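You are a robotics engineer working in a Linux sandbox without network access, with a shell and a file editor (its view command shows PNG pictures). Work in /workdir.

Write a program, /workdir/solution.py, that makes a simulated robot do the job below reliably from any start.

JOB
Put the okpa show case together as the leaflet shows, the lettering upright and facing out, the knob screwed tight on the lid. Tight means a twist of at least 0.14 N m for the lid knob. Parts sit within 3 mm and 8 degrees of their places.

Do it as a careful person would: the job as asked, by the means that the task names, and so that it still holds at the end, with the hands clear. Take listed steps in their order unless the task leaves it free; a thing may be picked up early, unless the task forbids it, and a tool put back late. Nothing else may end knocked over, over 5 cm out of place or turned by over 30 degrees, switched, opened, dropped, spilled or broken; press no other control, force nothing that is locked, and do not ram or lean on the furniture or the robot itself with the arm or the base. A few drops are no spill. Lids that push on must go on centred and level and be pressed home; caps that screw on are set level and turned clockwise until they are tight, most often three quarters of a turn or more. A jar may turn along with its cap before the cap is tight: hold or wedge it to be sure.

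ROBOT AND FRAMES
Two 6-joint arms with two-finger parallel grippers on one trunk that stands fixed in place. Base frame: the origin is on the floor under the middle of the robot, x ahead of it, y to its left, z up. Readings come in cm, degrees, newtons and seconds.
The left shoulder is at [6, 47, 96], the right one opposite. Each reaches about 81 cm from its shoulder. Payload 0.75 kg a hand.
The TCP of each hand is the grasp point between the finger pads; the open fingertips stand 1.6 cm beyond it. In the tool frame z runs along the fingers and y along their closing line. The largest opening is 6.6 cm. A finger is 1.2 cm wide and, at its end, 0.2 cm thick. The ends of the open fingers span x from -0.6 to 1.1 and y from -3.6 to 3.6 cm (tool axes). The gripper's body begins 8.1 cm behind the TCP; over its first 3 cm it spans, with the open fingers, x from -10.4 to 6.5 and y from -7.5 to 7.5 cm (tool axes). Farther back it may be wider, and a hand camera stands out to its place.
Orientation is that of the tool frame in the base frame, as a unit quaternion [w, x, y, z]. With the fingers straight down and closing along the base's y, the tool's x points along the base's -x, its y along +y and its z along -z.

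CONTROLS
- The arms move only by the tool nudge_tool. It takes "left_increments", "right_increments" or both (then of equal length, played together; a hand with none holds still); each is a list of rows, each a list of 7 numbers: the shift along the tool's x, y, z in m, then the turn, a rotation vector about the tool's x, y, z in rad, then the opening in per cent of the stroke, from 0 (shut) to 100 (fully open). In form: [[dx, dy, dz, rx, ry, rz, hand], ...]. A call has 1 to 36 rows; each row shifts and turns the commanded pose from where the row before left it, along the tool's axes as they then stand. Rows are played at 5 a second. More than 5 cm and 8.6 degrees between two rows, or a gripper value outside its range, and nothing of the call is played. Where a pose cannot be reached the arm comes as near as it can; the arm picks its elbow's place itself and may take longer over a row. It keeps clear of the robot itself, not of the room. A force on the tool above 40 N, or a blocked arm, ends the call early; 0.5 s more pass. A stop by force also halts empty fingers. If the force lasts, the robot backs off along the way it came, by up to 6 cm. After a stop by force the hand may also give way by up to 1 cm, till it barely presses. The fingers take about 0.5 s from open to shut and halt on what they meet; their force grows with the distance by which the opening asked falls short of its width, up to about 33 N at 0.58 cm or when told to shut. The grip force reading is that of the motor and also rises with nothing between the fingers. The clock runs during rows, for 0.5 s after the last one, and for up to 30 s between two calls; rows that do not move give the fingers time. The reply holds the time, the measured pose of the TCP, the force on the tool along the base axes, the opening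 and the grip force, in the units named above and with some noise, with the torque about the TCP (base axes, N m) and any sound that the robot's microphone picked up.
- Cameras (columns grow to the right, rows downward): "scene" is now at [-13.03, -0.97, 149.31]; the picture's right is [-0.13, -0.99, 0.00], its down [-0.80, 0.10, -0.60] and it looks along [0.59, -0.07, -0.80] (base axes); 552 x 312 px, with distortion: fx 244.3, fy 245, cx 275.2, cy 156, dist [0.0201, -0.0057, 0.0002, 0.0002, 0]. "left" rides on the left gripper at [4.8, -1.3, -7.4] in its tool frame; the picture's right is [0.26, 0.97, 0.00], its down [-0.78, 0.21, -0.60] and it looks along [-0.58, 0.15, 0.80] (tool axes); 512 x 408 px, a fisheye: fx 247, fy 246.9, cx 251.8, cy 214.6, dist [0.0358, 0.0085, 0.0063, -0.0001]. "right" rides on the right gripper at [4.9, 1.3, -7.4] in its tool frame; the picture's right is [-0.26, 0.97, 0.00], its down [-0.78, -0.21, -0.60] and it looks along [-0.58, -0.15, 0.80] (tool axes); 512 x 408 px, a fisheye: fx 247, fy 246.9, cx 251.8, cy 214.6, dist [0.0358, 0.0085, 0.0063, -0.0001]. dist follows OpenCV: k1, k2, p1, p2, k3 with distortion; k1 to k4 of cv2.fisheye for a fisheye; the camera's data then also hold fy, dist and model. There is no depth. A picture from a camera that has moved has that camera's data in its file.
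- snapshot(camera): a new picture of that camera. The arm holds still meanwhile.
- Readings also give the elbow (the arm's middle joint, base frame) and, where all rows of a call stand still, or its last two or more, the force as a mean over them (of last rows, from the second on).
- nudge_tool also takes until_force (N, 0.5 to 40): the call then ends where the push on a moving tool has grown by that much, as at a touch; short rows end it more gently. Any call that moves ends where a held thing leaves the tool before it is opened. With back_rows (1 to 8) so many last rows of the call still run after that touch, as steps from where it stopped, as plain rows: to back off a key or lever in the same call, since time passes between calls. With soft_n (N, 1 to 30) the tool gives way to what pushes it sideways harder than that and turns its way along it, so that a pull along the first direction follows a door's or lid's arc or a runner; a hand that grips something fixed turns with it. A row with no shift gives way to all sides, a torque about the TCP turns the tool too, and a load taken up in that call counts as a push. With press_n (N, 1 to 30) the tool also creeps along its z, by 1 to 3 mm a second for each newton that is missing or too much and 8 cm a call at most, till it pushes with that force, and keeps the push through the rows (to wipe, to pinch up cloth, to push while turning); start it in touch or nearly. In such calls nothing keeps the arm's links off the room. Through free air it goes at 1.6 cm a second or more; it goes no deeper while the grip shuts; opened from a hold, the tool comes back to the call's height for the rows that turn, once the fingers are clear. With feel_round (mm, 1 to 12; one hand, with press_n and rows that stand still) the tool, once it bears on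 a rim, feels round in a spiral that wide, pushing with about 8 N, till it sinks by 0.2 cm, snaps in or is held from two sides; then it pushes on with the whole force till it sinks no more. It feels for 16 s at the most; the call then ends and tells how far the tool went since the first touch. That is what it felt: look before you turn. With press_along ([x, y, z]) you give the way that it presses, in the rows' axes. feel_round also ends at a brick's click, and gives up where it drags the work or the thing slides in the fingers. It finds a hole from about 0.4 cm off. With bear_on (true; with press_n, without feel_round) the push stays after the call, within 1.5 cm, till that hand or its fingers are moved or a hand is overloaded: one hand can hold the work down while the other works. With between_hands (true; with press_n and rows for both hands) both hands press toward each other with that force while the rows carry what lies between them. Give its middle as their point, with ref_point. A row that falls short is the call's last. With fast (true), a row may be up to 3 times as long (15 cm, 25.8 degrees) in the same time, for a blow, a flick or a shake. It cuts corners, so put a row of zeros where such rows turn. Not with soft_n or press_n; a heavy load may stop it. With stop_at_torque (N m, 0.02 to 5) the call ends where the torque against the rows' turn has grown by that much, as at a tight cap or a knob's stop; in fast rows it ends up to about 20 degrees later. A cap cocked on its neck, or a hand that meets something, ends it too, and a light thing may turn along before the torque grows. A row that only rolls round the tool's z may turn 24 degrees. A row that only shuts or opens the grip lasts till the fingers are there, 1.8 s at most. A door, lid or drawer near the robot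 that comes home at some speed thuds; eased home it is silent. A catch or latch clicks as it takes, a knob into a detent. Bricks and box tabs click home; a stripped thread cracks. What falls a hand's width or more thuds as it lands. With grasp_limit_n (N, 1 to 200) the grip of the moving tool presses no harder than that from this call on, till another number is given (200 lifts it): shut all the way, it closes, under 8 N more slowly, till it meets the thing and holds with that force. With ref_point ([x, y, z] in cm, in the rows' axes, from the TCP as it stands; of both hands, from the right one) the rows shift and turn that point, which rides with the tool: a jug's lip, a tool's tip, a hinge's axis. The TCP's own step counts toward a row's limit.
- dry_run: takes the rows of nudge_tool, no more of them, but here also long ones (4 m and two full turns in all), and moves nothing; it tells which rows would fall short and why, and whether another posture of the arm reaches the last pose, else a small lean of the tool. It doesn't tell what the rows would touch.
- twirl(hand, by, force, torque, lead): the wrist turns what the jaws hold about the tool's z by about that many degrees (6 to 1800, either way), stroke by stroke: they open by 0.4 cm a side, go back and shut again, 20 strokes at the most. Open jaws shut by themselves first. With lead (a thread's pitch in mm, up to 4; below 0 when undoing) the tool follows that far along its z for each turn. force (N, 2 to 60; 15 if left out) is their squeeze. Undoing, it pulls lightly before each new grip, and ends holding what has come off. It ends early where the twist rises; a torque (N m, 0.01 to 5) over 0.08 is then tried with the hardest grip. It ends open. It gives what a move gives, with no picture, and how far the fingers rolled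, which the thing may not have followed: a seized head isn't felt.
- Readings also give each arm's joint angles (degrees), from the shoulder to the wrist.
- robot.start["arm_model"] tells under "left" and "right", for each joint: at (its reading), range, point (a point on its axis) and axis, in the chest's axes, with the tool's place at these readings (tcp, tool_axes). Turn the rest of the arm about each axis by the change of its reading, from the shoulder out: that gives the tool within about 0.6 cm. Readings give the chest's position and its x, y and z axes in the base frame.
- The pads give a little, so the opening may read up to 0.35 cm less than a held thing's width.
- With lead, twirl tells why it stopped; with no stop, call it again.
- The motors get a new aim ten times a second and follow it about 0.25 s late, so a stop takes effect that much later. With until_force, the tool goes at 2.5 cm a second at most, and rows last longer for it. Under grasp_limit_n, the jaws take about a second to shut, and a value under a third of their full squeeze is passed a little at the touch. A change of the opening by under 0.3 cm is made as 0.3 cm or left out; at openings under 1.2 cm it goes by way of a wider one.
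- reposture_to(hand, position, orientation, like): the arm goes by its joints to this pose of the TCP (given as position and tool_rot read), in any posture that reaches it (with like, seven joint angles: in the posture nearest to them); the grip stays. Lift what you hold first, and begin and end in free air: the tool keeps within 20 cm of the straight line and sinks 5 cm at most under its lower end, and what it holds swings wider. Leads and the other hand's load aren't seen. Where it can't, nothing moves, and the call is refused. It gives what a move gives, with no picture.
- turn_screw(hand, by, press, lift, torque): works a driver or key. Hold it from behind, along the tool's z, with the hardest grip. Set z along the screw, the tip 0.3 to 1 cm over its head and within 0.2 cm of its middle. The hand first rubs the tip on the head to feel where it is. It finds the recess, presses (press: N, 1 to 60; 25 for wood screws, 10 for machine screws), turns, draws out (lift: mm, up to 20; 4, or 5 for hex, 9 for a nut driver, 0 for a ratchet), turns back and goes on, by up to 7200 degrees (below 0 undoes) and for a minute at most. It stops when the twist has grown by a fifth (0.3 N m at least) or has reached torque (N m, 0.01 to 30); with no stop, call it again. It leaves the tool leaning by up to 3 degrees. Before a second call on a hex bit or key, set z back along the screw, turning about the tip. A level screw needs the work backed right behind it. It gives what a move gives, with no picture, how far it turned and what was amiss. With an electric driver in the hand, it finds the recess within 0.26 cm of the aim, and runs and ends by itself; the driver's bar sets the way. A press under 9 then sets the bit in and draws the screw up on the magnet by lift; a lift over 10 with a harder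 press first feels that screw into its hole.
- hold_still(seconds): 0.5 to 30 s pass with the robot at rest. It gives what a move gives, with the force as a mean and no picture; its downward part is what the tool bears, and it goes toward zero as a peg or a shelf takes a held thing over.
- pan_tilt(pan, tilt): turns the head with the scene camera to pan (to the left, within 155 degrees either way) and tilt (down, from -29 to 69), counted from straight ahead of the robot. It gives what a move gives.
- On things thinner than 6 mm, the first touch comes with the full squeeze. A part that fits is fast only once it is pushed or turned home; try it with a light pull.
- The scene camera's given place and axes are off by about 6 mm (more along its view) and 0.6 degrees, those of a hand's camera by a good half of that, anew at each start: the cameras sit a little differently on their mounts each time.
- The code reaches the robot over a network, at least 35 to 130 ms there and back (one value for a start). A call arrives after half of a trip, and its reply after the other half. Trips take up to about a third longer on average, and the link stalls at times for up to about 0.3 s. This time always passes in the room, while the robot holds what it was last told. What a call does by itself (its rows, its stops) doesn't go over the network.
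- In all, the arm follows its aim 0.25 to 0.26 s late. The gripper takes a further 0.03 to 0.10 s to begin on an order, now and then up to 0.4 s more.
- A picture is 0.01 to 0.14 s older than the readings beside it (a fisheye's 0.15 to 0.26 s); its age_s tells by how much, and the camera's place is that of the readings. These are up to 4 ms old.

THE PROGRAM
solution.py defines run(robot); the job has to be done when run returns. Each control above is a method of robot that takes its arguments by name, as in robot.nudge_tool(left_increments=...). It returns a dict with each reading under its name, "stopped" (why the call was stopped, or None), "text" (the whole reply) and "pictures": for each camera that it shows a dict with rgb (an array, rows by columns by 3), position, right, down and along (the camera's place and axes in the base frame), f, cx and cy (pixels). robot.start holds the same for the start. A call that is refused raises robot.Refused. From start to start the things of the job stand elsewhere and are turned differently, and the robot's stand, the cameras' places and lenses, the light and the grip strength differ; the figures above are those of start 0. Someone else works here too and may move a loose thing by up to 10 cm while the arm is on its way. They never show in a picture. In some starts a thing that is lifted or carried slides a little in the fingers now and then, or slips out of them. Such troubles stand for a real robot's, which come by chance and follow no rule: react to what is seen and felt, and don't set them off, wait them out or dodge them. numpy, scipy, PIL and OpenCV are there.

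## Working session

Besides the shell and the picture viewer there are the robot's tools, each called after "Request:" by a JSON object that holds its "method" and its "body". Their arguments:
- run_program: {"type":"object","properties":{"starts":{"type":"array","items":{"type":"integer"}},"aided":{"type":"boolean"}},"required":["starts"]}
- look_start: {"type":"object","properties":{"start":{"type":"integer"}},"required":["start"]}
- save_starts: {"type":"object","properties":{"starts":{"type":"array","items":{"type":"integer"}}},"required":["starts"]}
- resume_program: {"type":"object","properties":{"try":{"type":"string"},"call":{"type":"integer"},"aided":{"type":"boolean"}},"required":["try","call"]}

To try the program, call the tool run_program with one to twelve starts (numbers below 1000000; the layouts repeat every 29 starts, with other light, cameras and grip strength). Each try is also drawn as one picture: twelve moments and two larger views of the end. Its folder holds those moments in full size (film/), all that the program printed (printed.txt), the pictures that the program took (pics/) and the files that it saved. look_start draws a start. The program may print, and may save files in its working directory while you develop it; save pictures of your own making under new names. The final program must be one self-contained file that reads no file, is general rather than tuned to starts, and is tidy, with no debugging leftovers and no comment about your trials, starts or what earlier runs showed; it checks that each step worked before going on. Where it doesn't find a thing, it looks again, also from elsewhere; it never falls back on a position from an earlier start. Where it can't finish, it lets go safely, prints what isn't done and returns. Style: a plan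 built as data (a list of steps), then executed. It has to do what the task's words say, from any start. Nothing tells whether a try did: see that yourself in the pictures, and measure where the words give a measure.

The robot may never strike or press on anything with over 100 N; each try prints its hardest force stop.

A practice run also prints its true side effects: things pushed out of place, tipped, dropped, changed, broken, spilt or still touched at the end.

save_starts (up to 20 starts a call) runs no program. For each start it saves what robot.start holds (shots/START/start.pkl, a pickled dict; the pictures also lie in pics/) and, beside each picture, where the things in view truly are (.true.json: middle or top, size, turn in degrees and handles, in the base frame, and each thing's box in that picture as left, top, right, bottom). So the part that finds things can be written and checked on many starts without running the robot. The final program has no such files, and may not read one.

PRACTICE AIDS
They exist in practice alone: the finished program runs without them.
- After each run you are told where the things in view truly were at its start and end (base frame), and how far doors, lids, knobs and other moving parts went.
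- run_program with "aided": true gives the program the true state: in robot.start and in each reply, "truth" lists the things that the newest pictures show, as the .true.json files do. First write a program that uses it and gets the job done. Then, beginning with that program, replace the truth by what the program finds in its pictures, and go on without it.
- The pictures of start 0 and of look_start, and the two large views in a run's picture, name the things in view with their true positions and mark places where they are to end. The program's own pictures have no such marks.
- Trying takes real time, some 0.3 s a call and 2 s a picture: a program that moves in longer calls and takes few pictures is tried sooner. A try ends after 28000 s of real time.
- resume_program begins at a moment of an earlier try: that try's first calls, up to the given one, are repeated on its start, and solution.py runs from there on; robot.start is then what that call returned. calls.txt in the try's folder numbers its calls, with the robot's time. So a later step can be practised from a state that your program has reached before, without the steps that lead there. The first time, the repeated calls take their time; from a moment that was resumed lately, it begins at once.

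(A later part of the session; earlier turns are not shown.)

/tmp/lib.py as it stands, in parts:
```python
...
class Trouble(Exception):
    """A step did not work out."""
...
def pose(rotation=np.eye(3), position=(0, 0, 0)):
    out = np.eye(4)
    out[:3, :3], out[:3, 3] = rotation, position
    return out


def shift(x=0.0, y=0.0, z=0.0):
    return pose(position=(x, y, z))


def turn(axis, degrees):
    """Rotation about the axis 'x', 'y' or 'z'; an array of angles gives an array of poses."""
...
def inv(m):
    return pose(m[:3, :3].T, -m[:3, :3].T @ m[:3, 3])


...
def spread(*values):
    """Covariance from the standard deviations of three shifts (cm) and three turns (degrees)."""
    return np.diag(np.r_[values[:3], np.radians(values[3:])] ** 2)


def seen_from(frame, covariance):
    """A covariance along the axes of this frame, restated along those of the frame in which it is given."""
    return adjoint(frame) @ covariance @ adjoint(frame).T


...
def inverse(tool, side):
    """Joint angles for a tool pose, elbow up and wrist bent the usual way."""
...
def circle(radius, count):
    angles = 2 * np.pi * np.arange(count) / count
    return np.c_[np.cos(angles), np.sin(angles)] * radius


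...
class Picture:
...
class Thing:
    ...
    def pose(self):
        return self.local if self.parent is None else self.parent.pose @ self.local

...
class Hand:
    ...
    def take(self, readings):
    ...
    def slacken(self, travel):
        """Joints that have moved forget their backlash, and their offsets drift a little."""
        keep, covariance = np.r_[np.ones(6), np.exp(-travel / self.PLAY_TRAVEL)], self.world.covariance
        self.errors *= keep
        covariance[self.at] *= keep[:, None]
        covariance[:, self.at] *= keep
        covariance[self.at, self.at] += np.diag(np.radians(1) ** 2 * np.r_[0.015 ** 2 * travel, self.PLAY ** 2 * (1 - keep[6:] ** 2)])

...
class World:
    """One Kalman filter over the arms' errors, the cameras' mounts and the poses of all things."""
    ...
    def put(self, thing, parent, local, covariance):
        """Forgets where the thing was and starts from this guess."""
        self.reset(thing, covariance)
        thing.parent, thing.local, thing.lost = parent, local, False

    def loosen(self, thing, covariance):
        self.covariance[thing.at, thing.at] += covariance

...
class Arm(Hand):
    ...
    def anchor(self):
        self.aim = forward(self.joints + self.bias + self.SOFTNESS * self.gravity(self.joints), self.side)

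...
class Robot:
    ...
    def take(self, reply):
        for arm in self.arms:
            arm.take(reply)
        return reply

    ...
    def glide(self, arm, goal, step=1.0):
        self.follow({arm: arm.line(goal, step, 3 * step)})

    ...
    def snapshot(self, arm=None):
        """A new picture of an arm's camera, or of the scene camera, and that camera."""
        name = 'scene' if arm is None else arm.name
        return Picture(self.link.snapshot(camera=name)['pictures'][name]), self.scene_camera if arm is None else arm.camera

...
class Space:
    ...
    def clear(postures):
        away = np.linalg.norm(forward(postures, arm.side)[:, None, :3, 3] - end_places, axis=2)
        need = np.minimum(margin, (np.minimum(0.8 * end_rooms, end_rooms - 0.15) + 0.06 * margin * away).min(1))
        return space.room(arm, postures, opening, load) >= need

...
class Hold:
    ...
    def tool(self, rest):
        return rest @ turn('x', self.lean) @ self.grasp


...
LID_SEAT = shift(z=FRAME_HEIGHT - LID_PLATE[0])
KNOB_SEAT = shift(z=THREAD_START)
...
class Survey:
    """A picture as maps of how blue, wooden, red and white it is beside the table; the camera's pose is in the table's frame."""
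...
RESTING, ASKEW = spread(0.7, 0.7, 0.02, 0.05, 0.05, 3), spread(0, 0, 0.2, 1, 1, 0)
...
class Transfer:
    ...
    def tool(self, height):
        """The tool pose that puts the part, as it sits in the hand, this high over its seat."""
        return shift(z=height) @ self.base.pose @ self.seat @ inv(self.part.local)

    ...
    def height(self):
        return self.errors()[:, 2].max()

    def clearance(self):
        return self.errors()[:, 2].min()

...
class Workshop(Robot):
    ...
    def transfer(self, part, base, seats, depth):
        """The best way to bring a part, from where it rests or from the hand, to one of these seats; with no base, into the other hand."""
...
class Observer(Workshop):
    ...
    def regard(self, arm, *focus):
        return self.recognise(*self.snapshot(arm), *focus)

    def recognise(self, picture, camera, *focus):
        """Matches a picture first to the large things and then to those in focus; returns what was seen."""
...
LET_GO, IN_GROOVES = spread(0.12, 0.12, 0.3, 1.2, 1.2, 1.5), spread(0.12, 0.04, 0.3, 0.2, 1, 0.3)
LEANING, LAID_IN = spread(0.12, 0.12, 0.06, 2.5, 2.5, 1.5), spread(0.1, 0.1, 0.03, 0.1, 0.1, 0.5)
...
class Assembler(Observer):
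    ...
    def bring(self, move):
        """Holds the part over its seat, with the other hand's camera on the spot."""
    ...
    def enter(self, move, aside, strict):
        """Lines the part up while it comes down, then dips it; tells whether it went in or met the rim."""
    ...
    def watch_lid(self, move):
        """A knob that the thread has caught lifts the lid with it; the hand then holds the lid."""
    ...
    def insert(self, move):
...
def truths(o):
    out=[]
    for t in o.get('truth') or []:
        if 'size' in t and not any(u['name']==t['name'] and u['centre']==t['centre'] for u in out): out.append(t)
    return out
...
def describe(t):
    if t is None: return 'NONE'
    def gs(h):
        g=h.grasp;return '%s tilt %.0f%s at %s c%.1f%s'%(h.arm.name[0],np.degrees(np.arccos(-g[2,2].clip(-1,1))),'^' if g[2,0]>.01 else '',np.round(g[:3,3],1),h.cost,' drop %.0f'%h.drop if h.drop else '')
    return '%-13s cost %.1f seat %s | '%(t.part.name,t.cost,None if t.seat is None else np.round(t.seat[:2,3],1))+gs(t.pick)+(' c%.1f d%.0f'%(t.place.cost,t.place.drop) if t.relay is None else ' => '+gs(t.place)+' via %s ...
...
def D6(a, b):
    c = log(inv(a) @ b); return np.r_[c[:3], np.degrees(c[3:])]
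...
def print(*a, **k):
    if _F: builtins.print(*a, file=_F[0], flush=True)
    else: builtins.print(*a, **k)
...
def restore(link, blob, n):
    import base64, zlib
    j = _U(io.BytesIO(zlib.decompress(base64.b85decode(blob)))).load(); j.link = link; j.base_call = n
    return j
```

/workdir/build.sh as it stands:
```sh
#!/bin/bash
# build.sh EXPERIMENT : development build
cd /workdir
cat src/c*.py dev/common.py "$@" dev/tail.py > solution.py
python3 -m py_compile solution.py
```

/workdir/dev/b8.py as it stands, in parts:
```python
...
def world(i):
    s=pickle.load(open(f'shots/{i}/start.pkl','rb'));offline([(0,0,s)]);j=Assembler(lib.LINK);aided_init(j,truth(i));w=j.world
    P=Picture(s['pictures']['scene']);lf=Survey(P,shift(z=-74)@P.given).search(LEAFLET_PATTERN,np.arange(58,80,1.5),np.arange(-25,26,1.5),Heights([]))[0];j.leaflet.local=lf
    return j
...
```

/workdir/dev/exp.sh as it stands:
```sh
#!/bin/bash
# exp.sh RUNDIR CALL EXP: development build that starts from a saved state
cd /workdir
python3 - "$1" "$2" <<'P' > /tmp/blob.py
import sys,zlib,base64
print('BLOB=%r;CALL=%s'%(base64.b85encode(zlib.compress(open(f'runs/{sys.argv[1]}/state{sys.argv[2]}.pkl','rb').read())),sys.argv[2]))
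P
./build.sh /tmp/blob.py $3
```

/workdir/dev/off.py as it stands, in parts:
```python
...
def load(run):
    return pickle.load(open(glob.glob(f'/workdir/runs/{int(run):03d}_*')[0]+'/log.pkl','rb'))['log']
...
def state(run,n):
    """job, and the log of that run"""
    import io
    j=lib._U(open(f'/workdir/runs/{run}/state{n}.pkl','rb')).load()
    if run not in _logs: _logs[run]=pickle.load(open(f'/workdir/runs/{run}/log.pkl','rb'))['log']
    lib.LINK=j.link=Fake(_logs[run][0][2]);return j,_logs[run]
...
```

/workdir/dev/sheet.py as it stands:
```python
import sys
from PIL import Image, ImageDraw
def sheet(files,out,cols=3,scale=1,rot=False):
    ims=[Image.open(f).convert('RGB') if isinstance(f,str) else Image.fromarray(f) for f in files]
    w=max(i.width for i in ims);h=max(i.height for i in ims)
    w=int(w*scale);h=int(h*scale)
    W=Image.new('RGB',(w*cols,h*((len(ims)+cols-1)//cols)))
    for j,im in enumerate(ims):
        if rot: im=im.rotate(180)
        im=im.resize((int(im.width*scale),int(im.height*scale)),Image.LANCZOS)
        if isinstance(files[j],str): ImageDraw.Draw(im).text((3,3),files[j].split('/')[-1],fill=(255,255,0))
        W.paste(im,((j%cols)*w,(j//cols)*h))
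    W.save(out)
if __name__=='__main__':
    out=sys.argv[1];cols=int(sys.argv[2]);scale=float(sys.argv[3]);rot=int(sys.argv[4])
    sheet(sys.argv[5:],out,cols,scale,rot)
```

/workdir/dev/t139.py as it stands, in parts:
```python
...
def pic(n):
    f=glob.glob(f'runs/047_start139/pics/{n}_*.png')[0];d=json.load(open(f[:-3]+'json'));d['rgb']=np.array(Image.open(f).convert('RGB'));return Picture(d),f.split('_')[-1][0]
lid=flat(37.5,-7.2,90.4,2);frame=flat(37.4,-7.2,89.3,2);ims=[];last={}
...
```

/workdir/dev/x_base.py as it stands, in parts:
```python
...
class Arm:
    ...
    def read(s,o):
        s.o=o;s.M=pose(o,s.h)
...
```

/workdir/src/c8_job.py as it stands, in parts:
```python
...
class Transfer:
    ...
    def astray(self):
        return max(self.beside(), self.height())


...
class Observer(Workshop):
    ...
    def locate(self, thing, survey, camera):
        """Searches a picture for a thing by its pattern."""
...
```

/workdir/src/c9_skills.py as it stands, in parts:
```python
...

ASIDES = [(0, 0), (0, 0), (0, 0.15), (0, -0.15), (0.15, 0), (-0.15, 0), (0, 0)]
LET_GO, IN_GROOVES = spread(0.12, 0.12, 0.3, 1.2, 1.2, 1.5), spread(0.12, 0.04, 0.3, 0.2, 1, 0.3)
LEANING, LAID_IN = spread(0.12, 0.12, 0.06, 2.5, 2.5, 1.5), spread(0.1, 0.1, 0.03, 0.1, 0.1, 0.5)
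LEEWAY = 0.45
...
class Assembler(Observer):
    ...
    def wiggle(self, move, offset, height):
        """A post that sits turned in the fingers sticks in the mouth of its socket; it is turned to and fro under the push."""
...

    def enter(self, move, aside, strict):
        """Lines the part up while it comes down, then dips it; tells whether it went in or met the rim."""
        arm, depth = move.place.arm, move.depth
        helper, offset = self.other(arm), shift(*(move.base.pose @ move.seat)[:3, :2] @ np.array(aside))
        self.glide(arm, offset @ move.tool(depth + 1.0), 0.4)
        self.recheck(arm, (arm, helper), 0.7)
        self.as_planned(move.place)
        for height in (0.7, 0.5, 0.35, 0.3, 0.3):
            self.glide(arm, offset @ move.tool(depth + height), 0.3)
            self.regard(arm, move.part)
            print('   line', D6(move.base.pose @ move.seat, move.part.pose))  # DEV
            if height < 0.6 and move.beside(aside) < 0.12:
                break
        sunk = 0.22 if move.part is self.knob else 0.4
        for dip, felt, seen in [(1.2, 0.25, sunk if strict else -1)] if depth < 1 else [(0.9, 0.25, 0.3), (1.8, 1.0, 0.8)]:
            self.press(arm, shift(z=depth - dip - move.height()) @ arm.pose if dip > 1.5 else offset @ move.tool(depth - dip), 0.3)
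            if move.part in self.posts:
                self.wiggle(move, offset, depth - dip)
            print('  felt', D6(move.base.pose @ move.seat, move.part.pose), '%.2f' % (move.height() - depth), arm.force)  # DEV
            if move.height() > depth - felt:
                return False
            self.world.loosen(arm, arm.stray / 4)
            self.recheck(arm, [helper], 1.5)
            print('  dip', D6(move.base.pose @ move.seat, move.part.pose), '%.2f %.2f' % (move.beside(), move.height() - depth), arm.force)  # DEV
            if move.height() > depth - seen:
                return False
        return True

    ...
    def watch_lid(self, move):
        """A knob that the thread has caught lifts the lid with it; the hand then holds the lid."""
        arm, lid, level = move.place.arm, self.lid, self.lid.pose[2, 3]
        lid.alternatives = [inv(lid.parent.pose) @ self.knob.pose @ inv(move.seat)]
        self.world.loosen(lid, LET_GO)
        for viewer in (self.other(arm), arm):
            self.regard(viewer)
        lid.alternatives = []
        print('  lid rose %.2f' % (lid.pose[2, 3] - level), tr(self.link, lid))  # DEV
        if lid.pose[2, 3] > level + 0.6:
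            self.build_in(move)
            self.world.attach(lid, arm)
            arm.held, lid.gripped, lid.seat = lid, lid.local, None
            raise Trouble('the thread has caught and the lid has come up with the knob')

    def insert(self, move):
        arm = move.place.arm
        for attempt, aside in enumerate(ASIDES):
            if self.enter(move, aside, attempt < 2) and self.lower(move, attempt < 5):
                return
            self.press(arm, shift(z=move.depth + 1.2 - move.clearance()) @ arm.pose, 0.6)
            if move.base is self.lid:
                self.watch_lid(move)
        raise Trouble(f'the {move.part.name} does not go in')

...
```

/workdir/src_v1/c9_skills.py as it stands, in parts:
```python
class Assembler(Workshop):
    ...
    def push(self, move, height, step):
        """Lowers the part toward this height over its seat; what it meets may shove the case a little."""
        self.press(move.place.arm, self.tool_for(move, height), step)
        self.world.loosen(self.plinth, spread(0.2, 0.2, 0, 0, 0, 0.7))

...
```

```bash
cd /workdir && cat > dev/k13.py <<'E'
def show(link,tag):
    for c in ('right',):
        o=link.snapshot(camera=c);T={t['name']:t for t in truths(o)}
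        builtins.print(tag,[(n[-4:],T[n]['centre'],T[n]['tilt']) for n in ('lid knob','show case lid') if n in T])
def main(link):
    s=link.start
    builtins.print({k:v for k,v in s.items() if k.startswith('left')},s['stopped'])
    show(link,'at')
    from scipy.spatial.transform import Rotation as R
    w,*v=s['left_tool_rot'];M=R.from_quat([*v,w]).as_matrix()
    def go(*ds):
        o=link.nudge_tool(left_increments=[[*map(float,M.T@np.array(d)/100),0,0,0,0] for d in ds]);builtins.print(ds[0],len(ds),o['left_position'],o['left_contact_force'],o['left_opening'],o['stopped'])
    go((0,0,0),(0,0,0));show(link,'still')
    for d in ((0,0,-.3),(0,0,-.3),(.3,0,0),(-.6,0,0),(.3,.3,0),(0,-.6,0)):
        go(d,(0,0,0));show(link,'  ')
E
./build.sh dev/k13.py
```

```text
(no output)
```

Request:
{"method": "resume_program", "body": {"try": "047_start139", "call": 518, "aided": true}}

```text
start 139: the program ran to its end; ended at 808 s after 15 calls; force stops 0; side effects: case knob is still touched; picture: runs/049_start139/film.png
truly, at the start (base frame, cm): show case plinth middle [44.6, -7.5, 75.3], turned -178.0 degrees; corner post middle [55.6, 36.4, 82.6], turned 94.0 degrees; corner post middle [56.0, 30.5, 82.6], turned -86.0 degrees; corner post middle [56.4, 24.5, 82.6], turned -176.0 degrees; corner post middle [56.8, 18.5, 82.6], turned 4.0 degrees; top frame middle [38.3, 24.7, 75.8], turned -86.0 degrees; lettered pane middle [46.8, -33.8, 81.2], turned -87.0 degrees; short pane middle [50.5, -33.6, 81.2], turned -87.0 degrees; short pane middle [54.2, -33.4, 81.2], turned -87.0 degrees; long plain pane middle [57.9, -33.1, 81.2], turned -87.0 degrees; show case lid middle [37.8, -40.7, 76.8], turned -87.0 degrees; lid knob middle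 [38.4, 24.2, 76.1], turned 94.0 degrees; pane board middle [43.2, -33.9, 75.5], turned -87.0 degrees; post board middle [43.8, 25.1, 75.3], turned -86.0 degrees
truly, at the end (base frame, cm): show case plinth middle [37.3, -7.1, 75.3], turned -178.0 degrees; corner post middle [26.1, -15.5, 82.3], turned 2.0 degrees; corner post middle [25.6, 0.5, 82.3], turned -88.0 degrees; corner post middle [48.5, 1.3, 82.3], turned -178.0 degrees; corner post middle [49.1, -14.7, 82.3], turned 92.0 degrees; top frame middle [37.4, -7.2, 90.2], turned 2.0 degrees; lettered pane middle [37.5, -15.1, 82.9], turned 2.0 degrees; short pane middle [48.8, -6.7, 82.9], turned 92.0 degrees; short pane middle [25.8, -7.5, 82.9], turned -88.0 degrees; long plain pane middle [37.1, 0.9, 82.9], turned -178.0 degrees; show case lid middle [37.4, -7.1, 92.3], turned 2.0 degrees; lid knob middle [37.4, -7.1, 94.9], turned -174.0 degrees; pane board middle [43.2, -33.9, 75.5], turned -87.0 degrees; post board middle [43.8, 25.1, 75.3], turned -86.0 degrees; show case leaflet middle [76.7, -11.7, 87.3], turned -95.0 degrees
{'left_position': [37.08, -7.86, 96.78], 'left_tool_rot': [0.274, 0.271, 0.92, -0.07], 'left_contact_force': [3.6, -5.7, 4.2], 'left_ft_torque': [0.11, 0.05, -0.01], 'left_opening': 3.15, 'left_gripper_force': 29.0, 'left_joint angles': [66.2, 40.3, 0.0, 52.5, -21.0, 61.2, 39.2], 'left_elbow': [15.71, 25.1, 115.01], "left joints allow a turn about the tool's z of": [210.0, -130.0]} None
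at [('knob', [37.5, -7.2, 95.4], 2), (' lid', [37.4, -7.1, 92.3], 0)]
(0, 0, 0) 2 [37.07, -7.86, 96.78] [3.2, -5.1, 4.1] 3.15 None
still [('knob', [37.5, -7.2, 95.4], 2), (' lid', [37.4, -7.1, 92.3], 0)]
(0, 0, -0.3) 2 [37.09, -7.9, 96.78] [2.2, -4.4, 5.5] 3.15 None
   [('knob', [37.6, -7.2, 95.4], 3), (' lid', [37.4, -7.1, 92.3], 0)]
(0, 0, -0.3) 2 [37.1, -7.95, 96.77] [2.0, -3.2, 6.4] 3.15 None
   [('knob', [37.6, -7.2, 95.4], 3), (' lid', [37.4, -7.2, 92.3], 0)]
(0.3, 0, 0) 2 [37.09, -7.93, 96.77] [-2.2, 2.3, 3.8] 3.15 None
   [('knob', [37.6, -7.2, 95.4], 3), (' lid', [37.4, -7.1, 92.3], 0)]
(-0.6, 0, 0) 2 [37.07, -7.9, 96.77] [2.8, -5.3, 5.5] 3.15 None
   [('knob', [37.5, -7.2, 95.4], 3), (' lid', [37.4, -7.1, 92.3], 0)]
(0.3, 0.3, 0) 2 [37.02, -7.87, 96.76] [3.4, -5.9, 5.7] 3.15 None
   [('knob', [37.5, -7.2, 95.4], 3), (' lid', [37.4, -7.1, 92.3], 0)]
(0, -0.6, 0) 2 [36.91, -7.78, 96.26] [-1.9, 7.2, -1.5] 3.15 None
   [('knob', [37.4, -7.1, 94.9], 2), (' lid', [37.4, -7.1, 92.3], 0)]
```

```bash
cd /workdir && grep DONE runs/048_start139/dev.txt | tail -3; N=$(grep 'DONE.*lay the lid' runs/048_start139/dev.txt | awk '{print $2}'); cat > dev/k14.py <<'E'
def knob_state(j,move,tag,c=None):
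    T={t['name']:t for t in truths(j.link.snapshot(camera=c or 'right'))};s=''
    if 'lid knob' in T and 'show case lid' in T:
        s='true %s t%d lidz %.1f'%(np.array(T['lid knob']['centre'])-T['show case lid']['centre']-[0,0,3.1],T['lid knob']['tilt'],T['show case lid']['centre'][2])
    e=j.knob.pose[:3,3]-j.lid.pose[:3,3]-[0,0,3.8]
    builtins.print(tag,'est',e,s,'lid in frame',D6(j.lid.seat or LID_SEAT if False else j.lid.seat,j.lid.local)[:3])
def setup(link):
    j=restore(link,BLOB,CALL);j.take(link.start);arm=j.left;w=j.world
    M=arm.read[:3,:3]
    j.take(link.nudge_tool(left_increments=[[*map(float,M.T@[0,0,.006]),0,0,0,0]]*6))
    for a in j.arms: a.anchor()
    arm.grip=0.;j.right.grip=100.
    T={t['name']:t for t in truths(link.snapshot(camera='right'))};c=T['lid knob']['centre']
    w.loosen(j.plinth,RESTING);w.loosen(j.lid,LAID_IN)
    for a in j.arms: w.loosen(a,a.stray*4)
    for a in (j.right,j.left,j.right): j.regard(a)
    k=j.knob;at=shift(*(np.array(c)-T['show case lid']['centre']+[0,0,.7]))@j.lid.pose
    w.put(k,arm,inv(arm.pose)@at,spread(.2,.2,.2,2,2,2));arm.held=k;k.gripped=k.local;k.floor=74
    for a in (j.right,j.left): j.regard(a,k)
    move=j.transfer(k,j.lid,[KNOB_SEAT@turn('z',a) for a in range(0,360,72)],k.kind.seat_depth)
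    builtins.print(describe(move))
    for h in (4,2.2,4,2.2): j.glide(arm,move.tool(h))
    return j,move
def main(link):
    j,move=setup(link);arm=j.left
    j.bring(move);knob_state(j,move,'brought')
    press=j.press
    def logged(a,goal,step=.4):
        down=(goal-a.pose)[2,3]<0
        if down: knob_state(j,move,'before')
        press(a,goal,step)
        if down: knob_state(j,move,'  dipped')
    j.press=logged
    for aside in [(.5,0),(0,.5),(-.5,0),(0,-.5),(.5,0),(0,.5),(0,0),(0,0),(0,0)]:
        ok=j.enter(move,aside,True);builtins.print(aside,ok)
        if ok: knob_state(j,move,'in');break
        j.press(arm,shift(z=move.depth+1.2-move.clearance())@arm.pose,.6);j.watch_lid(move)
E
dev/exp.sh 048_start139 $N dev/k14.py
```

```text
DONE 449 lay the lid in the frame cpu 110
DONE 484 set the knob on the stud cpu 119
DONE 563 screw the knob tight cpu 122
```

Request:
{"method": "resume_program", "body": {"try": "047_start139", "call": 518, "aided": true}}

```text
start 139: the program ran to its end; ended at 891 s after 111 calls; force stops 0; side effects: case knob is still touched; picture: runs/050_start139/film.png
truly, at the start (base frame, cm): show case plinth middle [44.6, -7.5, 75.3], turned -178.0 degrees; corner post middle [55.6, 36.4, 82.6], turned 94.0 degrees; corner post middle [56.0, 30.5, 82.6], turned -86.0 degrees; corner post middle [56.4, 24.5, 82.6], turned -176.0 degrees; corner post middle [56.8, 18.5, 82.6], turned 4.0 degrees; top frame middle [38.3, 24.7, 75.8], turned -86.0 degrees; lettered pane middle [46.8, -33.8, 81.2], turned -87.0 degrees; short pane middle [50.5, -33.6, 81.2], turned -87.0 degrees; short pane middle [54.2, -33.4, 81.2], turned -87.0 degrees; long plain pane middle [57.9, -33.1, 81.2], turned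 -87.0 degrees; show case lid middle [37.8, -40.7, 76.8], turned -87.0 degrees; lid knob middle [38.4, 24.2, 76.1], turned 94.0 degrees; pane board middle [43.2, -33.9, 75.5], turned -87.0 degrees; post board middle [43.8, 25.1, 75.3], turned -86.0 degrees
truly, at the end (base frame, cm): show case plinth middle [37.3, -7.1, 75.3], turned -178.0 degrees; corner post middle [26.2, -15.6, 82.4], turned 2.0 degrees; corner post middle [25.6, 0.4, 82.4], turned -88.0 degrees; corner post middle [48.6, 1.2, 82.4], turned -178.0 degrees; corner post middle [49.2, -14.8, 82.4], turned 92.0 degrees; top frame middle [37.5, -7.3, 90.2], turned 2.0 degrees; lettered pane middle [37.6, -15.1, 82.9], turned 2.0 degrees; short pane middle [48.8, -6.8, 82.9], turned 92.0 degrees; short pane middle [25.8, -7.6, 82.9], turned -88.0 degrees; show case lid middle [37.6, -7.2, 92.3], turned 2.0 degrees; lid knob middle [37.6, -7.2, 94.7], turned -173.0 degrees; pane board middle [43.2, -33.9, 75.5], turned -87.0 degrees; post board middle [43.8, 25.1, 75.3], turned -86.0 degrees; show case leaflet middle [76.7, -11.7, 87.3], turned -95.0 degrees
knob          cost 0.0 seat [0. 0.] | l tilt 29 at [0.  0.  2.4] c0.0 c0.0 d0
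brought est [-0.04 -0.08  3.95] true [-0.1  0.1  4. ] t3 lidz 92.3 lid in frame [ 0.08  0.07 -0.03]
before est [ 0.47 -0.01  0.21] true [0.5 0.  0.2] t0 lidz 92.3 lid in frame [ 0.07  0.07 -0.04]
  dipped est [ 0.54 -0.12  0.01] true [ 0.5 -0.1  0. ] t2 lidz 92.3 lid in frame [ 0.07  0.07 -0.04]
(0.5, 0) False
before est [0.06 0.46 0.61] true [0.  0.5 0.6] t1 lidz 92.3 lid in frame [ 0.09  0.08 -0.05]
  dipped est [0.16 0.16 0.01] true [0.  0.4 0. ] t2 lidz 92.3 lid in frame [ 0.09  0.08 -0.05]
(0, 0.5) False
before est [-0.4  -0.05  0.5 ] true [-0.4  0.   0.5] t0 lidz 92.3 lid in frame [ 0.09  0.07 -0.04]
  dipped est [-0.29 -0.35  0.05] true [-0.4 -0.1  0. ] t2 lidz 92.3 lid in frame [ 0.09  0.07 -0.04]
(-0.5, 0) False
before est [ 0.   -0.5   0.36] true [ 0.  -0.5  0.3] t0 lidz 92.3 lid in frame [ 0.11  0.07 -0.04]
  dipped est [ 0.05 -0.6   0.05] true [-0.1 -0.5  0. ] t1 lidz 92.3 lid in frame [ 0.11  0.07 -0.04]
(0, -0.5) False
before est [ 0.53 -0.1   0.71] true [ 0.5 -0.1  0.7] t1 lidz 92.3 lid in frame [ 0.11  0.07 -0.04]
  dipped est [ 0.63 -0.1   0.02] true [ 0.5 -0.1  0. ] t2 lidz 92.3 lid in frame [ 0.11  0.07 -0.04]
(0.5, 0) False
before est [0.02 0.49 0.55] true [0.1 0.5 0.6] t0 lidz 92.3 lid in frame [ 0.07  0.07 -0.04]
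  dipped est [ 0.2   0.3  -0.02] true [0.  0.5 0. ] t2 lidz 92.3 lid in frame [ 0.07  0.07 -0.04]
(0, 0.5) False
before est [ 0.03 -0.    0.75] true [-0.1 -0.1  0.6] t1 lidz 92.3 lid in frame [ 0.14  0.08 -0.05]
  dipped est [ 0.22 -0.12 -0.57] true [ 0.   0.  -0.7] t0 lidz 92.3 lid in frame [ 0.14  0.08 -0.05]
(0, 0) True
in est [ 0.17  0.23 -0.69] true [ 0.   0.  -0.7] t0 lidz 92.3 lid in frame [ 0.13  0.07 -0.05]
```

```bash
cd /workdir && cp -r src src_v10 && python3 - <<'E'
import re
s=open('src/c9_skills.py').read()
s=s.replace('''ASIDES = [(0, 0), (0, 0), (0, 0.15), (0, -0.15), (0.15, 0), (-0.15, 0), (0, 0)]
''','''ASIDES = [(0, 0), (0, 0), (0, 0.15), (0, -0.15), (0.15, 0), (-0.15, 0), (0, 0)]
SPIRAL = np.tile(circle(1, 6), (3, 1)) * np.linspace(0.2, 0.6, 18)[:, None]
''')
s=s.replace('''    def enter(self, move, aside, strict):
''','''    def rub(self, move, offset, height):
        """The knob's hole is barely wider than the stud; a knob that bears on the stud's tip is led round under the push."""
        for aside in SPIRAL:
            if move.height() > move.depth - 0.45:
                self.press(move.place.arm, shift(*aside) @ offset @ move.tool(height), 0.2)

    def enter(self, move, aside, strict):
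''')
s=s.replace('''                self.wiggle(move, offset, depth - dip)
''','''                self.wiggle(move, offset, depth - dip)
            elif move.base is self.lid:
                self.rub(move, offset, depth - dip)
''')
open('src/c9_skills.py','w').write(s)
E
python3 - <<'E'
s=open('/workdir/dev/k14.py').read()
s=s[:s.index('def main')]+'''def main(link):
    j,move=setup(link);arm=j.left
    j.bring(move)
    press=j.press;path=[]
    def logged(a,goal,step=.4):
        press(a,goal,step)
        T={t['name']:t for t in truths(link.snapshot(camera='right'))}
        v=np.array(T['lid knob']['centre'])-T['show case lid']['centre']-[0,0,3.1]
        path.append('(%.1f %.1f %.1f t%d)'%(*v,T['lid knob']['tilt']))
    j.press=logged
    for aside in ASIDE_TESTS:
        path.clear();ok=j.enter(move,aside,True);builtins.print(aside,ok,' '.join(path))
        if ok: knob_state(j,move,'in');break
        j.press(arm,shift(z=move.depth+1.2-move.clearance())@arm.pose,.6);j.watch_lid(move)
ASIDE_TESTS=[(.8,0),(0,.8),(.3,-.2),(0,0)]
'''
open('/workdir/dev/k15.py','w').write(s)
E
dev/exp.sh 048_start139 449 dev/k15.py
```

```text
(no output)
```

Request:
{"method": "resume_program", "body": {"try": "047_start139", "call": 518, "aided": true}}

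```text
start 139: the program ran to its end; ended at 1011 s after 206 calls; force stops 0; side effects: case knob is still touched; picture: runs/051_start139/film.png
truly, at the start (base frame, cm): show case plinth middle [44.6, -7.5, 75.3], turned -178.0 degrees; corner post middle [55.6, 36.4, 82.6], turned 94.0 degrees; corner post middle [56.0, 30.5, 82.6], turned -86.0 degrees; corner post middle [56.4, 24.5, 82.6], turned -176.0 degrees; corner post middle [56.8, 18.5, 82.6], turned 4.0 degrees; top frame middle [38.3, 24.7, 75.8], turned -86.0 degrees; lettered pane middle [46.8, -33.8, 81.2], turned -87.0 degrees; short pane middle [50.5, -33.6, 81.2], turned -87.0 degrees; short pane middle [54.2, -33.4, 81.2], turned -87.0 degrees; long plain pane middle [57.9, -33.1, 81.2], turned -87.0 degrees; show case lid middle [37.8, -40.7, 76.8], turned -87.0 degrees; lid knob middle [38.4, 24.2, 76.1], turned 94.0 degrees; pane board middle [43.2, -33.9, 75.5], turned -87.0 degrees; post board middle [43.8, 25.1, 75.3], turned -86.0 degrees
truly, at the end (base frame, cm): show case plinth middle [37.3, -7.1, 75.3], turned -178.0 degrees; corner post middle [26.1, -15.5, 82.4], turned 2.0 degrees; corner post middle [25.6, 0.5, 82.4], turned -88.0 degrees; corner post middle [48.6, 1.3, 82.4], turned -178.0 degrees; corner post middle [49.1, -14.8, 82.4], turned 92.0 degrees; top frame middle [37.5, -7.1, 90.2], turned 2.0 degrees; lettered pane middle [37.7, -15.1, 82.9], turned 2.0 degrees; short pane middle [48.8, -6.9, 82.9], turned 92.0 degrees; short pane middle [25.9, -7.6, 82.9], turned -88.0 degrees; long plain pane middle [37.1, 0.9, 82.9], turned -178.0 degrees; show case lid middle [37.5, -7.1, 92.3], turned 2.0 degrees; lid knob middle [37.5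, -7.1, 94.7], turned -176.0 degrees; pane board middle [43.2, -33.9, 75.5], turned -87.0 degrees; post board middle [43.8, 25.1, 75.3], turned -86.0 degrees; show case leaflet middle [76.7, -11.7, 87.3], turned -95.0 degrees
knob          cost 0.1 seat [0. 0.] | l tilt 29 at [-0.  -0.   2.4] c0.0 c0.1 d0
(0.8, 0) False (0.8 0.1 0.0 t1) (0.9 0.0 0.0 t1) (0.9 0.0 0.0 t1) (0.8 0.0 0.0 t1) (0.8 0.1 0.0 t1) (0.8 0.0 0.0 t1) (1.0 -0.4 0.0 t1) (1.0 -0.4 0.0 t1) (0.9 -0.1 0.0 t1) (0.9 0.0 0.0 t1) (0.8 0.0 0.0 t1) (0.7 -0.1 0.0 t0) (0.9 -0.4 0.0 t0) (0.9 -0.4 0.0 t1) (0.8 0.1 0.0 t0) (0.8 0.3 0.0 t1) (0.8 0.2 0.0 t1) (0.7 0.0 0.0 t0) (0.8 -0.5 0.0 t0)
(0, 0.8) False (0.0 0.8 0.0 t1) (0.0 0.8 0.0 t1) (0.0 0.8 0.0 t1) (0.0 0.8 0.0 t1) (-0.2 0.9 0.0 t1) (-0.1 0.7 0.0 t1) (-0.1 0.6 0.0 t1) (0.0 0.6 0.0 t1) (-0.1 0.9 0.0 t1) (0.0 0.8 0.0 t1) (-0.2 0.9 0.0 t1) (-0.1 0.6 0.0 t1) (-0.1 0.4 0.0 t1) (0.1 0.2 0.0 t1) (0.0 0.7 0.0 t1) (-0.1 0.9 0.0 t1) (-0.3 1.0 0.0 t1) (-0.1 0.7 0.0 t1) (0.0 0.3 0.0 t1)
(0.3, -0.2) False (0.3 -0.3 0.0 t3) (0.3 -0.3 0.0 t2) (0.3 -0.4 0.0 t3) (0.3 -0.3 0.0 t3) (0.3 -0.4 0.0 t2) (0.2 -0.4 0.0 t2) (0.3 -0.6 0.0 t2) (0.5 -0.7 0.0 t3) (0.3 -0.3 0.0 t3) (0.3 -0.2 0.0 t3) (0.2 -0.3 0.0 t2) (0.3 -0.7 0.0 t2) (0.3 -0.8 0.0 t2) (0.3 -0.8 0.0 t2) (0.4 -0.2 0.0 t2) (0.4 -0.1 0.0 t3) (0.1 -0.2 0.0 t2) (0.1 -0.5 0.0 t2) (0.4 -0.9 0.0 t2)
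(0, 0) True (0.0 0.0 -0.7 t0) (0.0 0.0 -0.6 t0) (0.0 0.0 -0.7 t0) (0.0 0.0 -0.7 t0) (0.0 0.0 -0.7 t0) (0.0 0.0 -0.6 t0) (0.0 0.0 -0.6 t0) (0.0 0.0 -0.6 t0) (0.0 0.0 -0.7 t0) (0.0 0.0 -0.7 t0) (0.0 0.0 -0.7 t0) (0.0 0.0 -0.6 t0) (0.0 0.0 -0.6 t0) (0.0 0.0 -0.6 t0) (0.0 0.0 -0.7 t0)
in est [-0.02 -0.23 -0.65] true [ 0.   0.  -0.7] t0 lidz 92.3 lid in frame [ 0.13  0.04 -0.02]
```

```bash
cd /workdir && python3 - <<'E'
s=open('/workdir/dev/k14.py').read()
s=s[:s.index('def main')]+'''def main(link):
    j,move=setup(link);arm=j.left
    j.bring(move)
    def rub(move,offset,height):
        if move.height()>move.depth-.45:
            j.press(arm,offset@move.tool(move.depth),.3)
            knob_state(j,move,' before feel')
            o=link.nudge_tool(left_increments=[[0,0,0,0,0,0,0]]*2,press_n=6,feel_round=5,press_along=[float(v) for v in -arm.pose[2,:3]])
            j.take(o);builtins.print([l for l in o['text'].split('\\n') if not l.startswith(('left_','right_','chest','head'))],o['stopped'],o['left_contact_force'])
            knob_state(j,move,' after feel');arm.anchor()
    j.rub=rub
    for aside in ASIDE_TESTS:
        ok=j.enter(move,aside,True);builtins.print(aside,ok)
        if ok: knob_state(j,move,'in');break
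        j.press(arm,shift(z=move.depth+1.2-move.clearance())@arm.pose,.6);knob_state(j,move,' lifted');j.watch_lid(move)
ASIDE_TESTS=[(.35,.1),(.3,-.2),(0,0)]
'''
open('/workdir/dev/k16.py','w').write(s)
E
dev/exp.sh 048_start139 449 dev/k16.py
```

```text
(no output)
```

Request:
{"method": "resume_program", "body": {"try": "047_start139", "call": 518, "aided": true}}

```text
start 139: the program ran to its end; ended at 896 s after 72 calls; force stops 0; side effects: case knob is still touched; picture: runs/052_start139/film.png
truly, at the start (base frame, cm): show case plinth middle [44.6, -7.5, 75.3], turned -178.0 degrees; corner post middle [55.6, 36.4, 82.6], turned 94.0 degrees; corner post middle [56.0, 30.5, 82.6], turned -86.0 degrees; corner post middle [56.4, 24.5, 82.6], turned -176.0 degrees; corner post middle [56.8, 18.5, 82.6], turned 4.0 degrees; top frame middle [38.3, 24.7, 75.8], turned -86.0 degrees; lettered pane middle [46.8, -33.8, 81.2], turned -87.0 degrees; short pane middle [50.5, -33.6, 81.2], turned -87.0 degrees; short pane middle [54.2, -33.4, 81.2], turned -87.0 degrees; long plain pane middle [57.9, -33.1, 81.2], turned -87.0 degrees; show case lid middle [37.8, -40.7, 76.8], turned -87.0 degrees; lid knob middle [38.4, 24.2, 76.1], turned 94.0 degrees; pane board middle [43.2, -33.9, 75.5], turned -87.0 degrees; post board middle [43.8, 25.1, 75.3], turned -86.0 degrees
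truly, at the end (base frame, cm): show case plinth middle [37.3, -7.1, 75.3], turned -178.0 degrees; corner post middle [26.1, -15.6, 82.4], turned 2.0 degrees; corner post middle [25.6, 0.5, 82.3], turned -88.0 degrees; corner post middle [48.6, 1.3, 82.3], turned -178.0 degrees; corner post middle [49.2, -14.8, 82.4], turned 92.0 degrees; top frame middle [37.4, -7.2, 90.2], turned 2.0 degrees; lettered pane middle [37.6, -15.2, 82.9], turned 2.0 degrees; short pane middle [48.8, -6.8, 82.9], turned 92.0 degrees; short pane middle [25.8, -7.5, 82.9], turned -88.0 degrees; show case lid middle [37.4, -7.1, 92.3], turned 2.0 degrees; lid knob middle [37.4, -7.1, 94.7], turned -175.0 degrees; pane board middle [43.2, -33.9, 75.5], turned -87.0 degrees; post board middle [43.8, 25.1, 75.3], turned -86.0 degrees; show case leaflet middle [76.7, -11.7, 87.3], turned -95.0 degrees
knob          cost 0.0 seat [0. 0.] | l tilt 29 at [ 0.  -0.   2.4] c0.0 c0.0 d0
 before feel est [0.36 0.05 0.09] true [0.3 0.1 0. ] t0 lidz 92.3 lid in frame [ 0.09  0.07 -0.04]
['t: 839.2', "left joints allow a turn about the tool's z of: [210.0, -130.0]", 'the left tool went since the first touch: [-0.82, 0.17, 0.01]'] None [3.5, -4.0, 7.1]
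 after feel est [-0.19 -0.16  0.08] true [ 0.  -0.2  0. ] t1 lidz 92.3 lid in frame [ 0.09  0.07 -0.04]
(0.35, 0.1) False
 lifted est [-0.66  0.25  0.07] true [-0.7  0.3  0. ] t0 lidz 92.3 lid in frame [ 0.09  0.07 -0.04]
 before feel est [ 0.25 -0.25  0.04] true [ 0.1 -0.2  0. ] t0 lidz 92.3 lid in frame [ 0.1   0.07 -0.03]
['t: 871.6', "left joints allow a turn about the tool's z of: [210.0, -130.0]", 'the left tool went since the first touch: [-0.72, 0.27, 0.0]'] None [3.5, -5.9, 7.7]
 after feel est [-0.34 -0.17  0.04] true [-0.2 -0.2  0. ] t1 lidz 92.3 lid in frame [ 0.1   0.07 -0.03]
(0.3, -0.2) False
 lifted est [-0.88  0.23  0.09] true [-0.9  0.3  0.1] t1 lidz 92.3 lid in frame [ 0.1   0.07 -0.03]
 before feel est [0.16 0.14 0.01] true [0.2 0.1 0. ] t1 lidz 92.3 lid in frame [ 0.1   0.07 -0.03]
['t: 895.6', "left joints allow a turn about the tool's z of: [210.0, -130.0]", 'the left tool went since the first touch: [-0.26, 0.14, -0.69]', 'stopped in row 2 (left hand): it sank and bears again, or is held from two sides; the commanded pose is now the measured one'] stopped in row 2 (left hand): it sank and bears again, or is held from two sides; the commanded pose is now the measured one [1.1, -2.1, 0.7]
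 after feel est [-0.03 -0.04 -0.66] true [ 0.   0.  -0.7] t0 lidz 92.3 lid in frame [ 0.1   0.07 -0.03]
(0, 0) True
in est [ 0.08 -0.02 -0.68] true [ 0.   0.  -0.7] t0 lidz 92.3 lid in frame [ 0.    0.17 -0.04]
```

```bash
cd /workdir && cat > dev/r139.py <<'E'
import sys;sys.path.insert(0,'/workdir/dev')
from off import *
import json
from PIL import Image
j,log0=state('048_start139',449);lib.VERBOSE=0;w=j.world
notes=[]
World.seen=lambda s,p,c,t,r: notes.append('%s %.2f%s'%(t.name[-5:],r.share,'' if r.good else '!')) if r is not None and t.name in('lid','knob','top frame') else None
World.jumped=lambda s,c,t,jump,b: notes.append('JUMP')
def pic(n):
    f=glob.glob(f'runs/047_start139/pics/{n}_*.png')[0];d=json.load(open(f[:-3]+'json'));d['rgb']=np.array(Image.open(f).convert('RGB'));return Picture(d),j.left if 'left' in f else j.right
def put(n):
    p,a=pic(n);a.read=p.given@inv(a.mounting);q=inverse(a.read,a.side);a.slacken(np.maximum(np.abs(q-a.joints)-.11,0));a.joints=q;return p,a
ns=sorted(int(f.split('/')[-1][:3]) for f in glob.glob('runs/047_start139/pics/*.png'));ns=[n for n in ns if 551<=n<=655]
put(551);put(552);j.left.opening=3.15;j.right.opening=6.6
w.loosen(j.plinth,RESTING);w.loosen(j.lid,LAID_IN)
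for n in (551,552,551): p,a=put(n);j.recognise(p,a.camera)
k=j.knob;put(554);p,a=put(554);j.recognise(p,a.camera)
w.put(k,j.left,inv(j.left.pose)@shift(-.05,.3,4.52)@j.lid.pose,spread(.2,.2,.2,2,2,2));j.left.held=k;k.gripped=k.local;k.floor=93.5
for i,n in enumerate(ns):
    left='left' in glob.glob(f'runs/047_start139/pics/{n}_*.png')[0]
    watch=(not left and n+1 in ns and n>560 and n-1 not in ns);after=left and n-1 in ns and n>560 and n-2 not in ns
    if watch: put(n+1);w.loosen(j.lid,LET_GO)
    if left and n+1 in ns: w.loosen(k,seen_from(inv(k.local),spread(0.1,0.01,0.15,10,1.5,0.3)*(4 if n in(551,641) else .49)))
    if n==641:
        for a in j.arms: w.loosen(a,a.stray)
    p,a=put(n);notes.clear();j.recognise(p,a.camera,*([] if watch or after else [k]))
    if n<570 or n>612: print(n,a.name[0],'knob',k.pose[:3,3]-j.lid.pose[:3,3],'lid',D6(j.lid.seat,j.lid.local)[:5],' '.join(notes))
E
OMP_NUM_THREADS=1 python3 dev/r139.py
```

```text
551 l knob [-0.09 -0.09  7.2 ] lid [ 0.08  0.07 -0.03  0.06  0.09] lid 0.89 frame 0.98 knob 0.85
552 r knob [-0.13 -0.21  7.17] lid [ 0.09  0.07 -0.03  0.04  0.09] lid 0.94 frame 0.97 JUMP knob 0.92
554 l knob [-0.08  0.45  4.55] lid [ 0.09  0.07 -0.04  0.05  0.09] lid 0.84 frame 0.78 knob 0.75
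555 r knob [-0.05  0.31  4.46] lid [ 0.09  0.08 -0.04  0.04  0.1 ] lid 0.90 frame 0.94 JUMP knob 1.00
557 l knob [0.03 0.11 4.55] lid [ 0.09  0.08 -0.04  0.04  0.1 ] lid 0.77 frame 0.83 knob 0.72
559 l knob [ 0.11 -0.16  4.4 ] lid [ 0.09  0.08 -0.04  0.04  0.1 ] lid 0.80 frame 0.80 knob 0.77
563 r knob [ 0.12 -0.22  4.8 ] lid [ 0.1   0.13 -0.03 -0.06  0.16] lid 0.74 frame 0.96
564 l knob [ 0.1  -0.16  4.82] lid [ 0.14  0.09 -0.04 -0.11  0.15] JUMP lid 0.76 frame 0.93
566 l knob [ 0.01 -0.02  4.61] lid [ 0.1   0.08 -0.04 -0.04  0.14] JUMP lid 0.79 frame 0.76 knob 0.75
567 r knob [ 0.   -0.02  4.62] lid [ 0.09  0.08 -0.04 -0.04  0.13] lid 0.82 frame 0.97 knob 1.00
569 l knob [ 0.05 -0.03  4.65] lid [ 0.09  0.08 -0.04 -0.02  0.12] lid 0.76 frame 0.82 knob 0.75
613 l knob [-0.08 -0.2   4.51] lid [ 0.1   0.07 -0.05 -0.05  0.09] lid 0.84 frame 0.81 knob 0.74
615 l knob [ 0.03 -0.05  4.24] lid [ 0.1   0.07 -0.05 -0.03  0.09] lid 0.76 frame 0.83 knob 0.72
617 l knob [-0.01 -0.09  4.08] lid [ 0.15  0.07 -0.04  0.    0.1 ] JUMP lid 0.74 frame 0.88 knob 0.68
621 r knob [-0.11 -0.38  5.2 ] lid [ 0.12  0.13 -0.05 -0.15  0.19] lid 0.75 frame 0.94
622 l knob [-0.13 -0.32  5.15] lid [ 0.12  0.07 -0.04 -0.02  0.13] lid 0.79 frame 0.94
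624 l knob [-0.42 -0.3   4.9 ] lid [ 0.12  0.07 -0.04 -0.01  0.12] lid 0.77 frame 0.75 knob 0.72
625 r knob [-0.44 -0.3   4.92] lid [ 0.12  0.07 -0.04 -0.02  0.12] lid 0.88 frame 0.96 knob 1.00
627 l knob [ 0.04 -0.13  4.58] lid [ 0.12  0.07 -0.04 -0.02  0.12] lid 0.77 frame 0.75 knob 0.67
629 l knob [ 0.05 -0.11  4.31] lid [ 0.12  0.07 -0.04 -0.    0.12] lid 0.73 frame 0.83 knob 0.70
631 l knob [-0.07 -0.41  4.16] lid [ 0.12  0.07 -0.04  0.    0.11] lid 0.76 frame 0.84 knob 0.74
633 l knob [ 0.01 -0.19  4.19] lid [ 0.12  0.07 -0.04  0.02  0.11] lid 0.74 frame 0.83 knob 0.78
636 r knob [ 0.2  -0.45  4.8 ] lid [ 0.13  0.13 -0.06 -0.2   0.21] lid 0.72 frame 0.92
637 l knob [ 0.2  -0.37  4.81] lid [ 0.13  0.07 -0.05 -0.04  0.12] lid 0.75 frame 0.96
641 l knob [-0.01 -0.03  7.44] lid [ 0.13  0.07 -0.05 -0.05  0.12] lid 0.94 frame 1.00 knob 0.82
642 r knob [ 0.04 -0.12  7.44] lid [ 0.08  0.17 -0.05 -0.07  0.13] JUMP lid 0.63 frame 0.94 knob 0.96
644 l knob [ 0.02 -0.09  4.98] lid [ 0.08  0.19 -0.05 -0.05  0.13] lid 0.73 JUMP frame 0.93 knob 0.77
645 r knob [-0.05 -0.09  4.99] lid [ 0.1   0.18 -0.05 -0.07  0.14] lid 0.69 frame 0.93 knob 0.96
647 l knob [0.07 0.24 4.84] lid [ 0.1   0.14 -0.04 -0.07  0.11] lid 0.67 JUMP frame 0.85 knob 0.72
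649 l knob [-0.   -0.37  4.59] lid [ 0.09  0.09 -0.04 -0.07  0.11] lid 0.78 frame 0.76 knob 0.73
651 l knob [-0.23 -0.47  4.59] lid [ 0.09  0.09 -0.04 -0.06  0.1 ] lid 0.75 frame 0.77 knob 0.73
653 l knob [-0.06 -0.28  4.54] lid [ 0.09  0.08 -0.04 -0.05  0.11] lid 0.76 frame 0.80 knob 0.75
655 l knob [-0.18 -0.26  4.5 ] lid [ 0.09  0.08 -0.04 -0.05  0.1 ] lid 0.72 frame 0.81 knob 0.72
```

```bash
cd /workdir && python3 - <<'E'
s=open('src/c9_skills.py').read()
old='''        sunk = 0.22 if move.part is self.knob else 0.4
'''
assert old in s
s=s.replace(old,'''        sunk = 0.3 if move.part is self.knob else 0.4
''')
old='''            raise Trouble('the thread has caught and the lid has come up with the knob')
'''
assert old in s
s=s.replace(old,old+'''        if lid.fitting.astray() < 0.6:
            self.world.put(lid, lid.parent, lid.seat, LAID_IN)
''')
old='''            if self.enter(move, aside, attempt < 2) and'''
assert old in s
s=s.replace(old,'''            if self.enter(move, aside, attempt < 2 or move.base is self.lid) and''')
open('src/c9_skills.py','w').write(s)
E
cat > dev/l139.py <<'E'
import sys;sys.path.insert(0,'/workdir/dev')
from off import *
import json
from PIL import Image
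j,log0=state('048_start139',449);lib.VERBOSE=0;w=j.world
World.seen=World.jumped=lambda *a:None
f='runs/047_start139/pics/673_scene.png';d=json.load(open(f[:-3]+'json'));d['rgb']=np.array(Image.open(f).convert('RGB'));p=Picture(d)
w.loosen(j.plinth,RESTING);j.recognise(p,j.scene_camera)
s=Survey(p,inv(j.table.pose)@j.scene_camera.pose,j.front);j.locate(j.knob,s,j.scene_camera);print(j.knob.pose[:3,3],[a[:3,3] for a in j.knob.alternatives[:3]])
E
OMP_NUM_THREADS=1 python3 dev/l139.py; grep -n "def locate" -A24 src/c8_job.py; grep -n "along_sight" src/*.py | cut -c1-110
```

```text
  locate knob [(array([ 54.2, -13.7,   0. ,   0. ,   0. ,   0. ]), '0.97')]
[ 54.2  -13.7   74.01] [array([ 54.2, -13.7,   0. ]), array([ 53.39, -13.53,   0.9 ]), array([ 51.78, -13.19,   2.7 ])]
327:    def locate(self, thing, survey, camera):
328-        """Searches a picture for a thing by its pattern."""
329-        pattern, heights, (xs, ys) = self.patterns[thing], self.supports(thing), TABLE_AREA
330-        if thing in self.boards:
331-            ys = ys[ys > 0] if thing is self.boards[0] else ys[ys < 0]
332-        ignore = [box for other in self.lookalikes.get(thing, []) if other.present for box in boxes_of(other)]
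333-        found = survey.search(pattern, xs, ys, heights, self.on_table(ignore))
334-        print('  locate', thing.name, [(P6(place), '%.2f' % score) for place, score in found])  # DEV
335-        if not found:
336-            return
337-        place = found[0][0]
338-        if abs(wrap(heading(place) - heading(thing.pose))) > 90:
339-            place = place @ turn('z', 180)
340-        local = heights.rest(place, pattern.sole)
341-        self.world.put(thing, self.table, local, RESTING + ASKEW * (local[2, 2] < 0.9999) + spread(5, 5, 0, 0, 0, 0))
342-        self.world.fuse(thing, camera, inv(camera.pose) @ thing.pose, np.diag([1.5, 1.5, 0, 0, 0, 0]))
343-        self.wanted.discard(thing)
344-        if thing is self.knob:
345-            thing.alternatives = [survey.along_sight(place, height) for height in (0, BOARD_TOP, RACK_TOP)]
346-            thing.alternatives += [survey.along_sight(place, 0.6) @ turn('z', way) @ turn('y', 22) for way in range(0, 360, 60)]
347-
348-    def traces(self, post, survey):
349-        """Near where a post was dropped, its stand and each change in the picture give poses that it may have, with their spreads."""
350-        survey.compare(self.earlier)
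351-        heights, (x, y, _) = self.supports(post), apply(post.pose, POST_LENGTH / 2 * Z)
src/c7_finding.py:109:    def along_sight(self, place, height):
src/c8_job.py:345:            thing.alternatives = [survey.along_sight(place, height) for height in (0, BOARD_
src/c8_job.py:346:            thing.alternatives += [survey.along_sight(place, 0.6) @ turn('z', way) @ turn('y
src/c8_job.py:366:                starts += [(survey.along_sight(foot, height) @ turn('z', roll), spread(0.7, 
```

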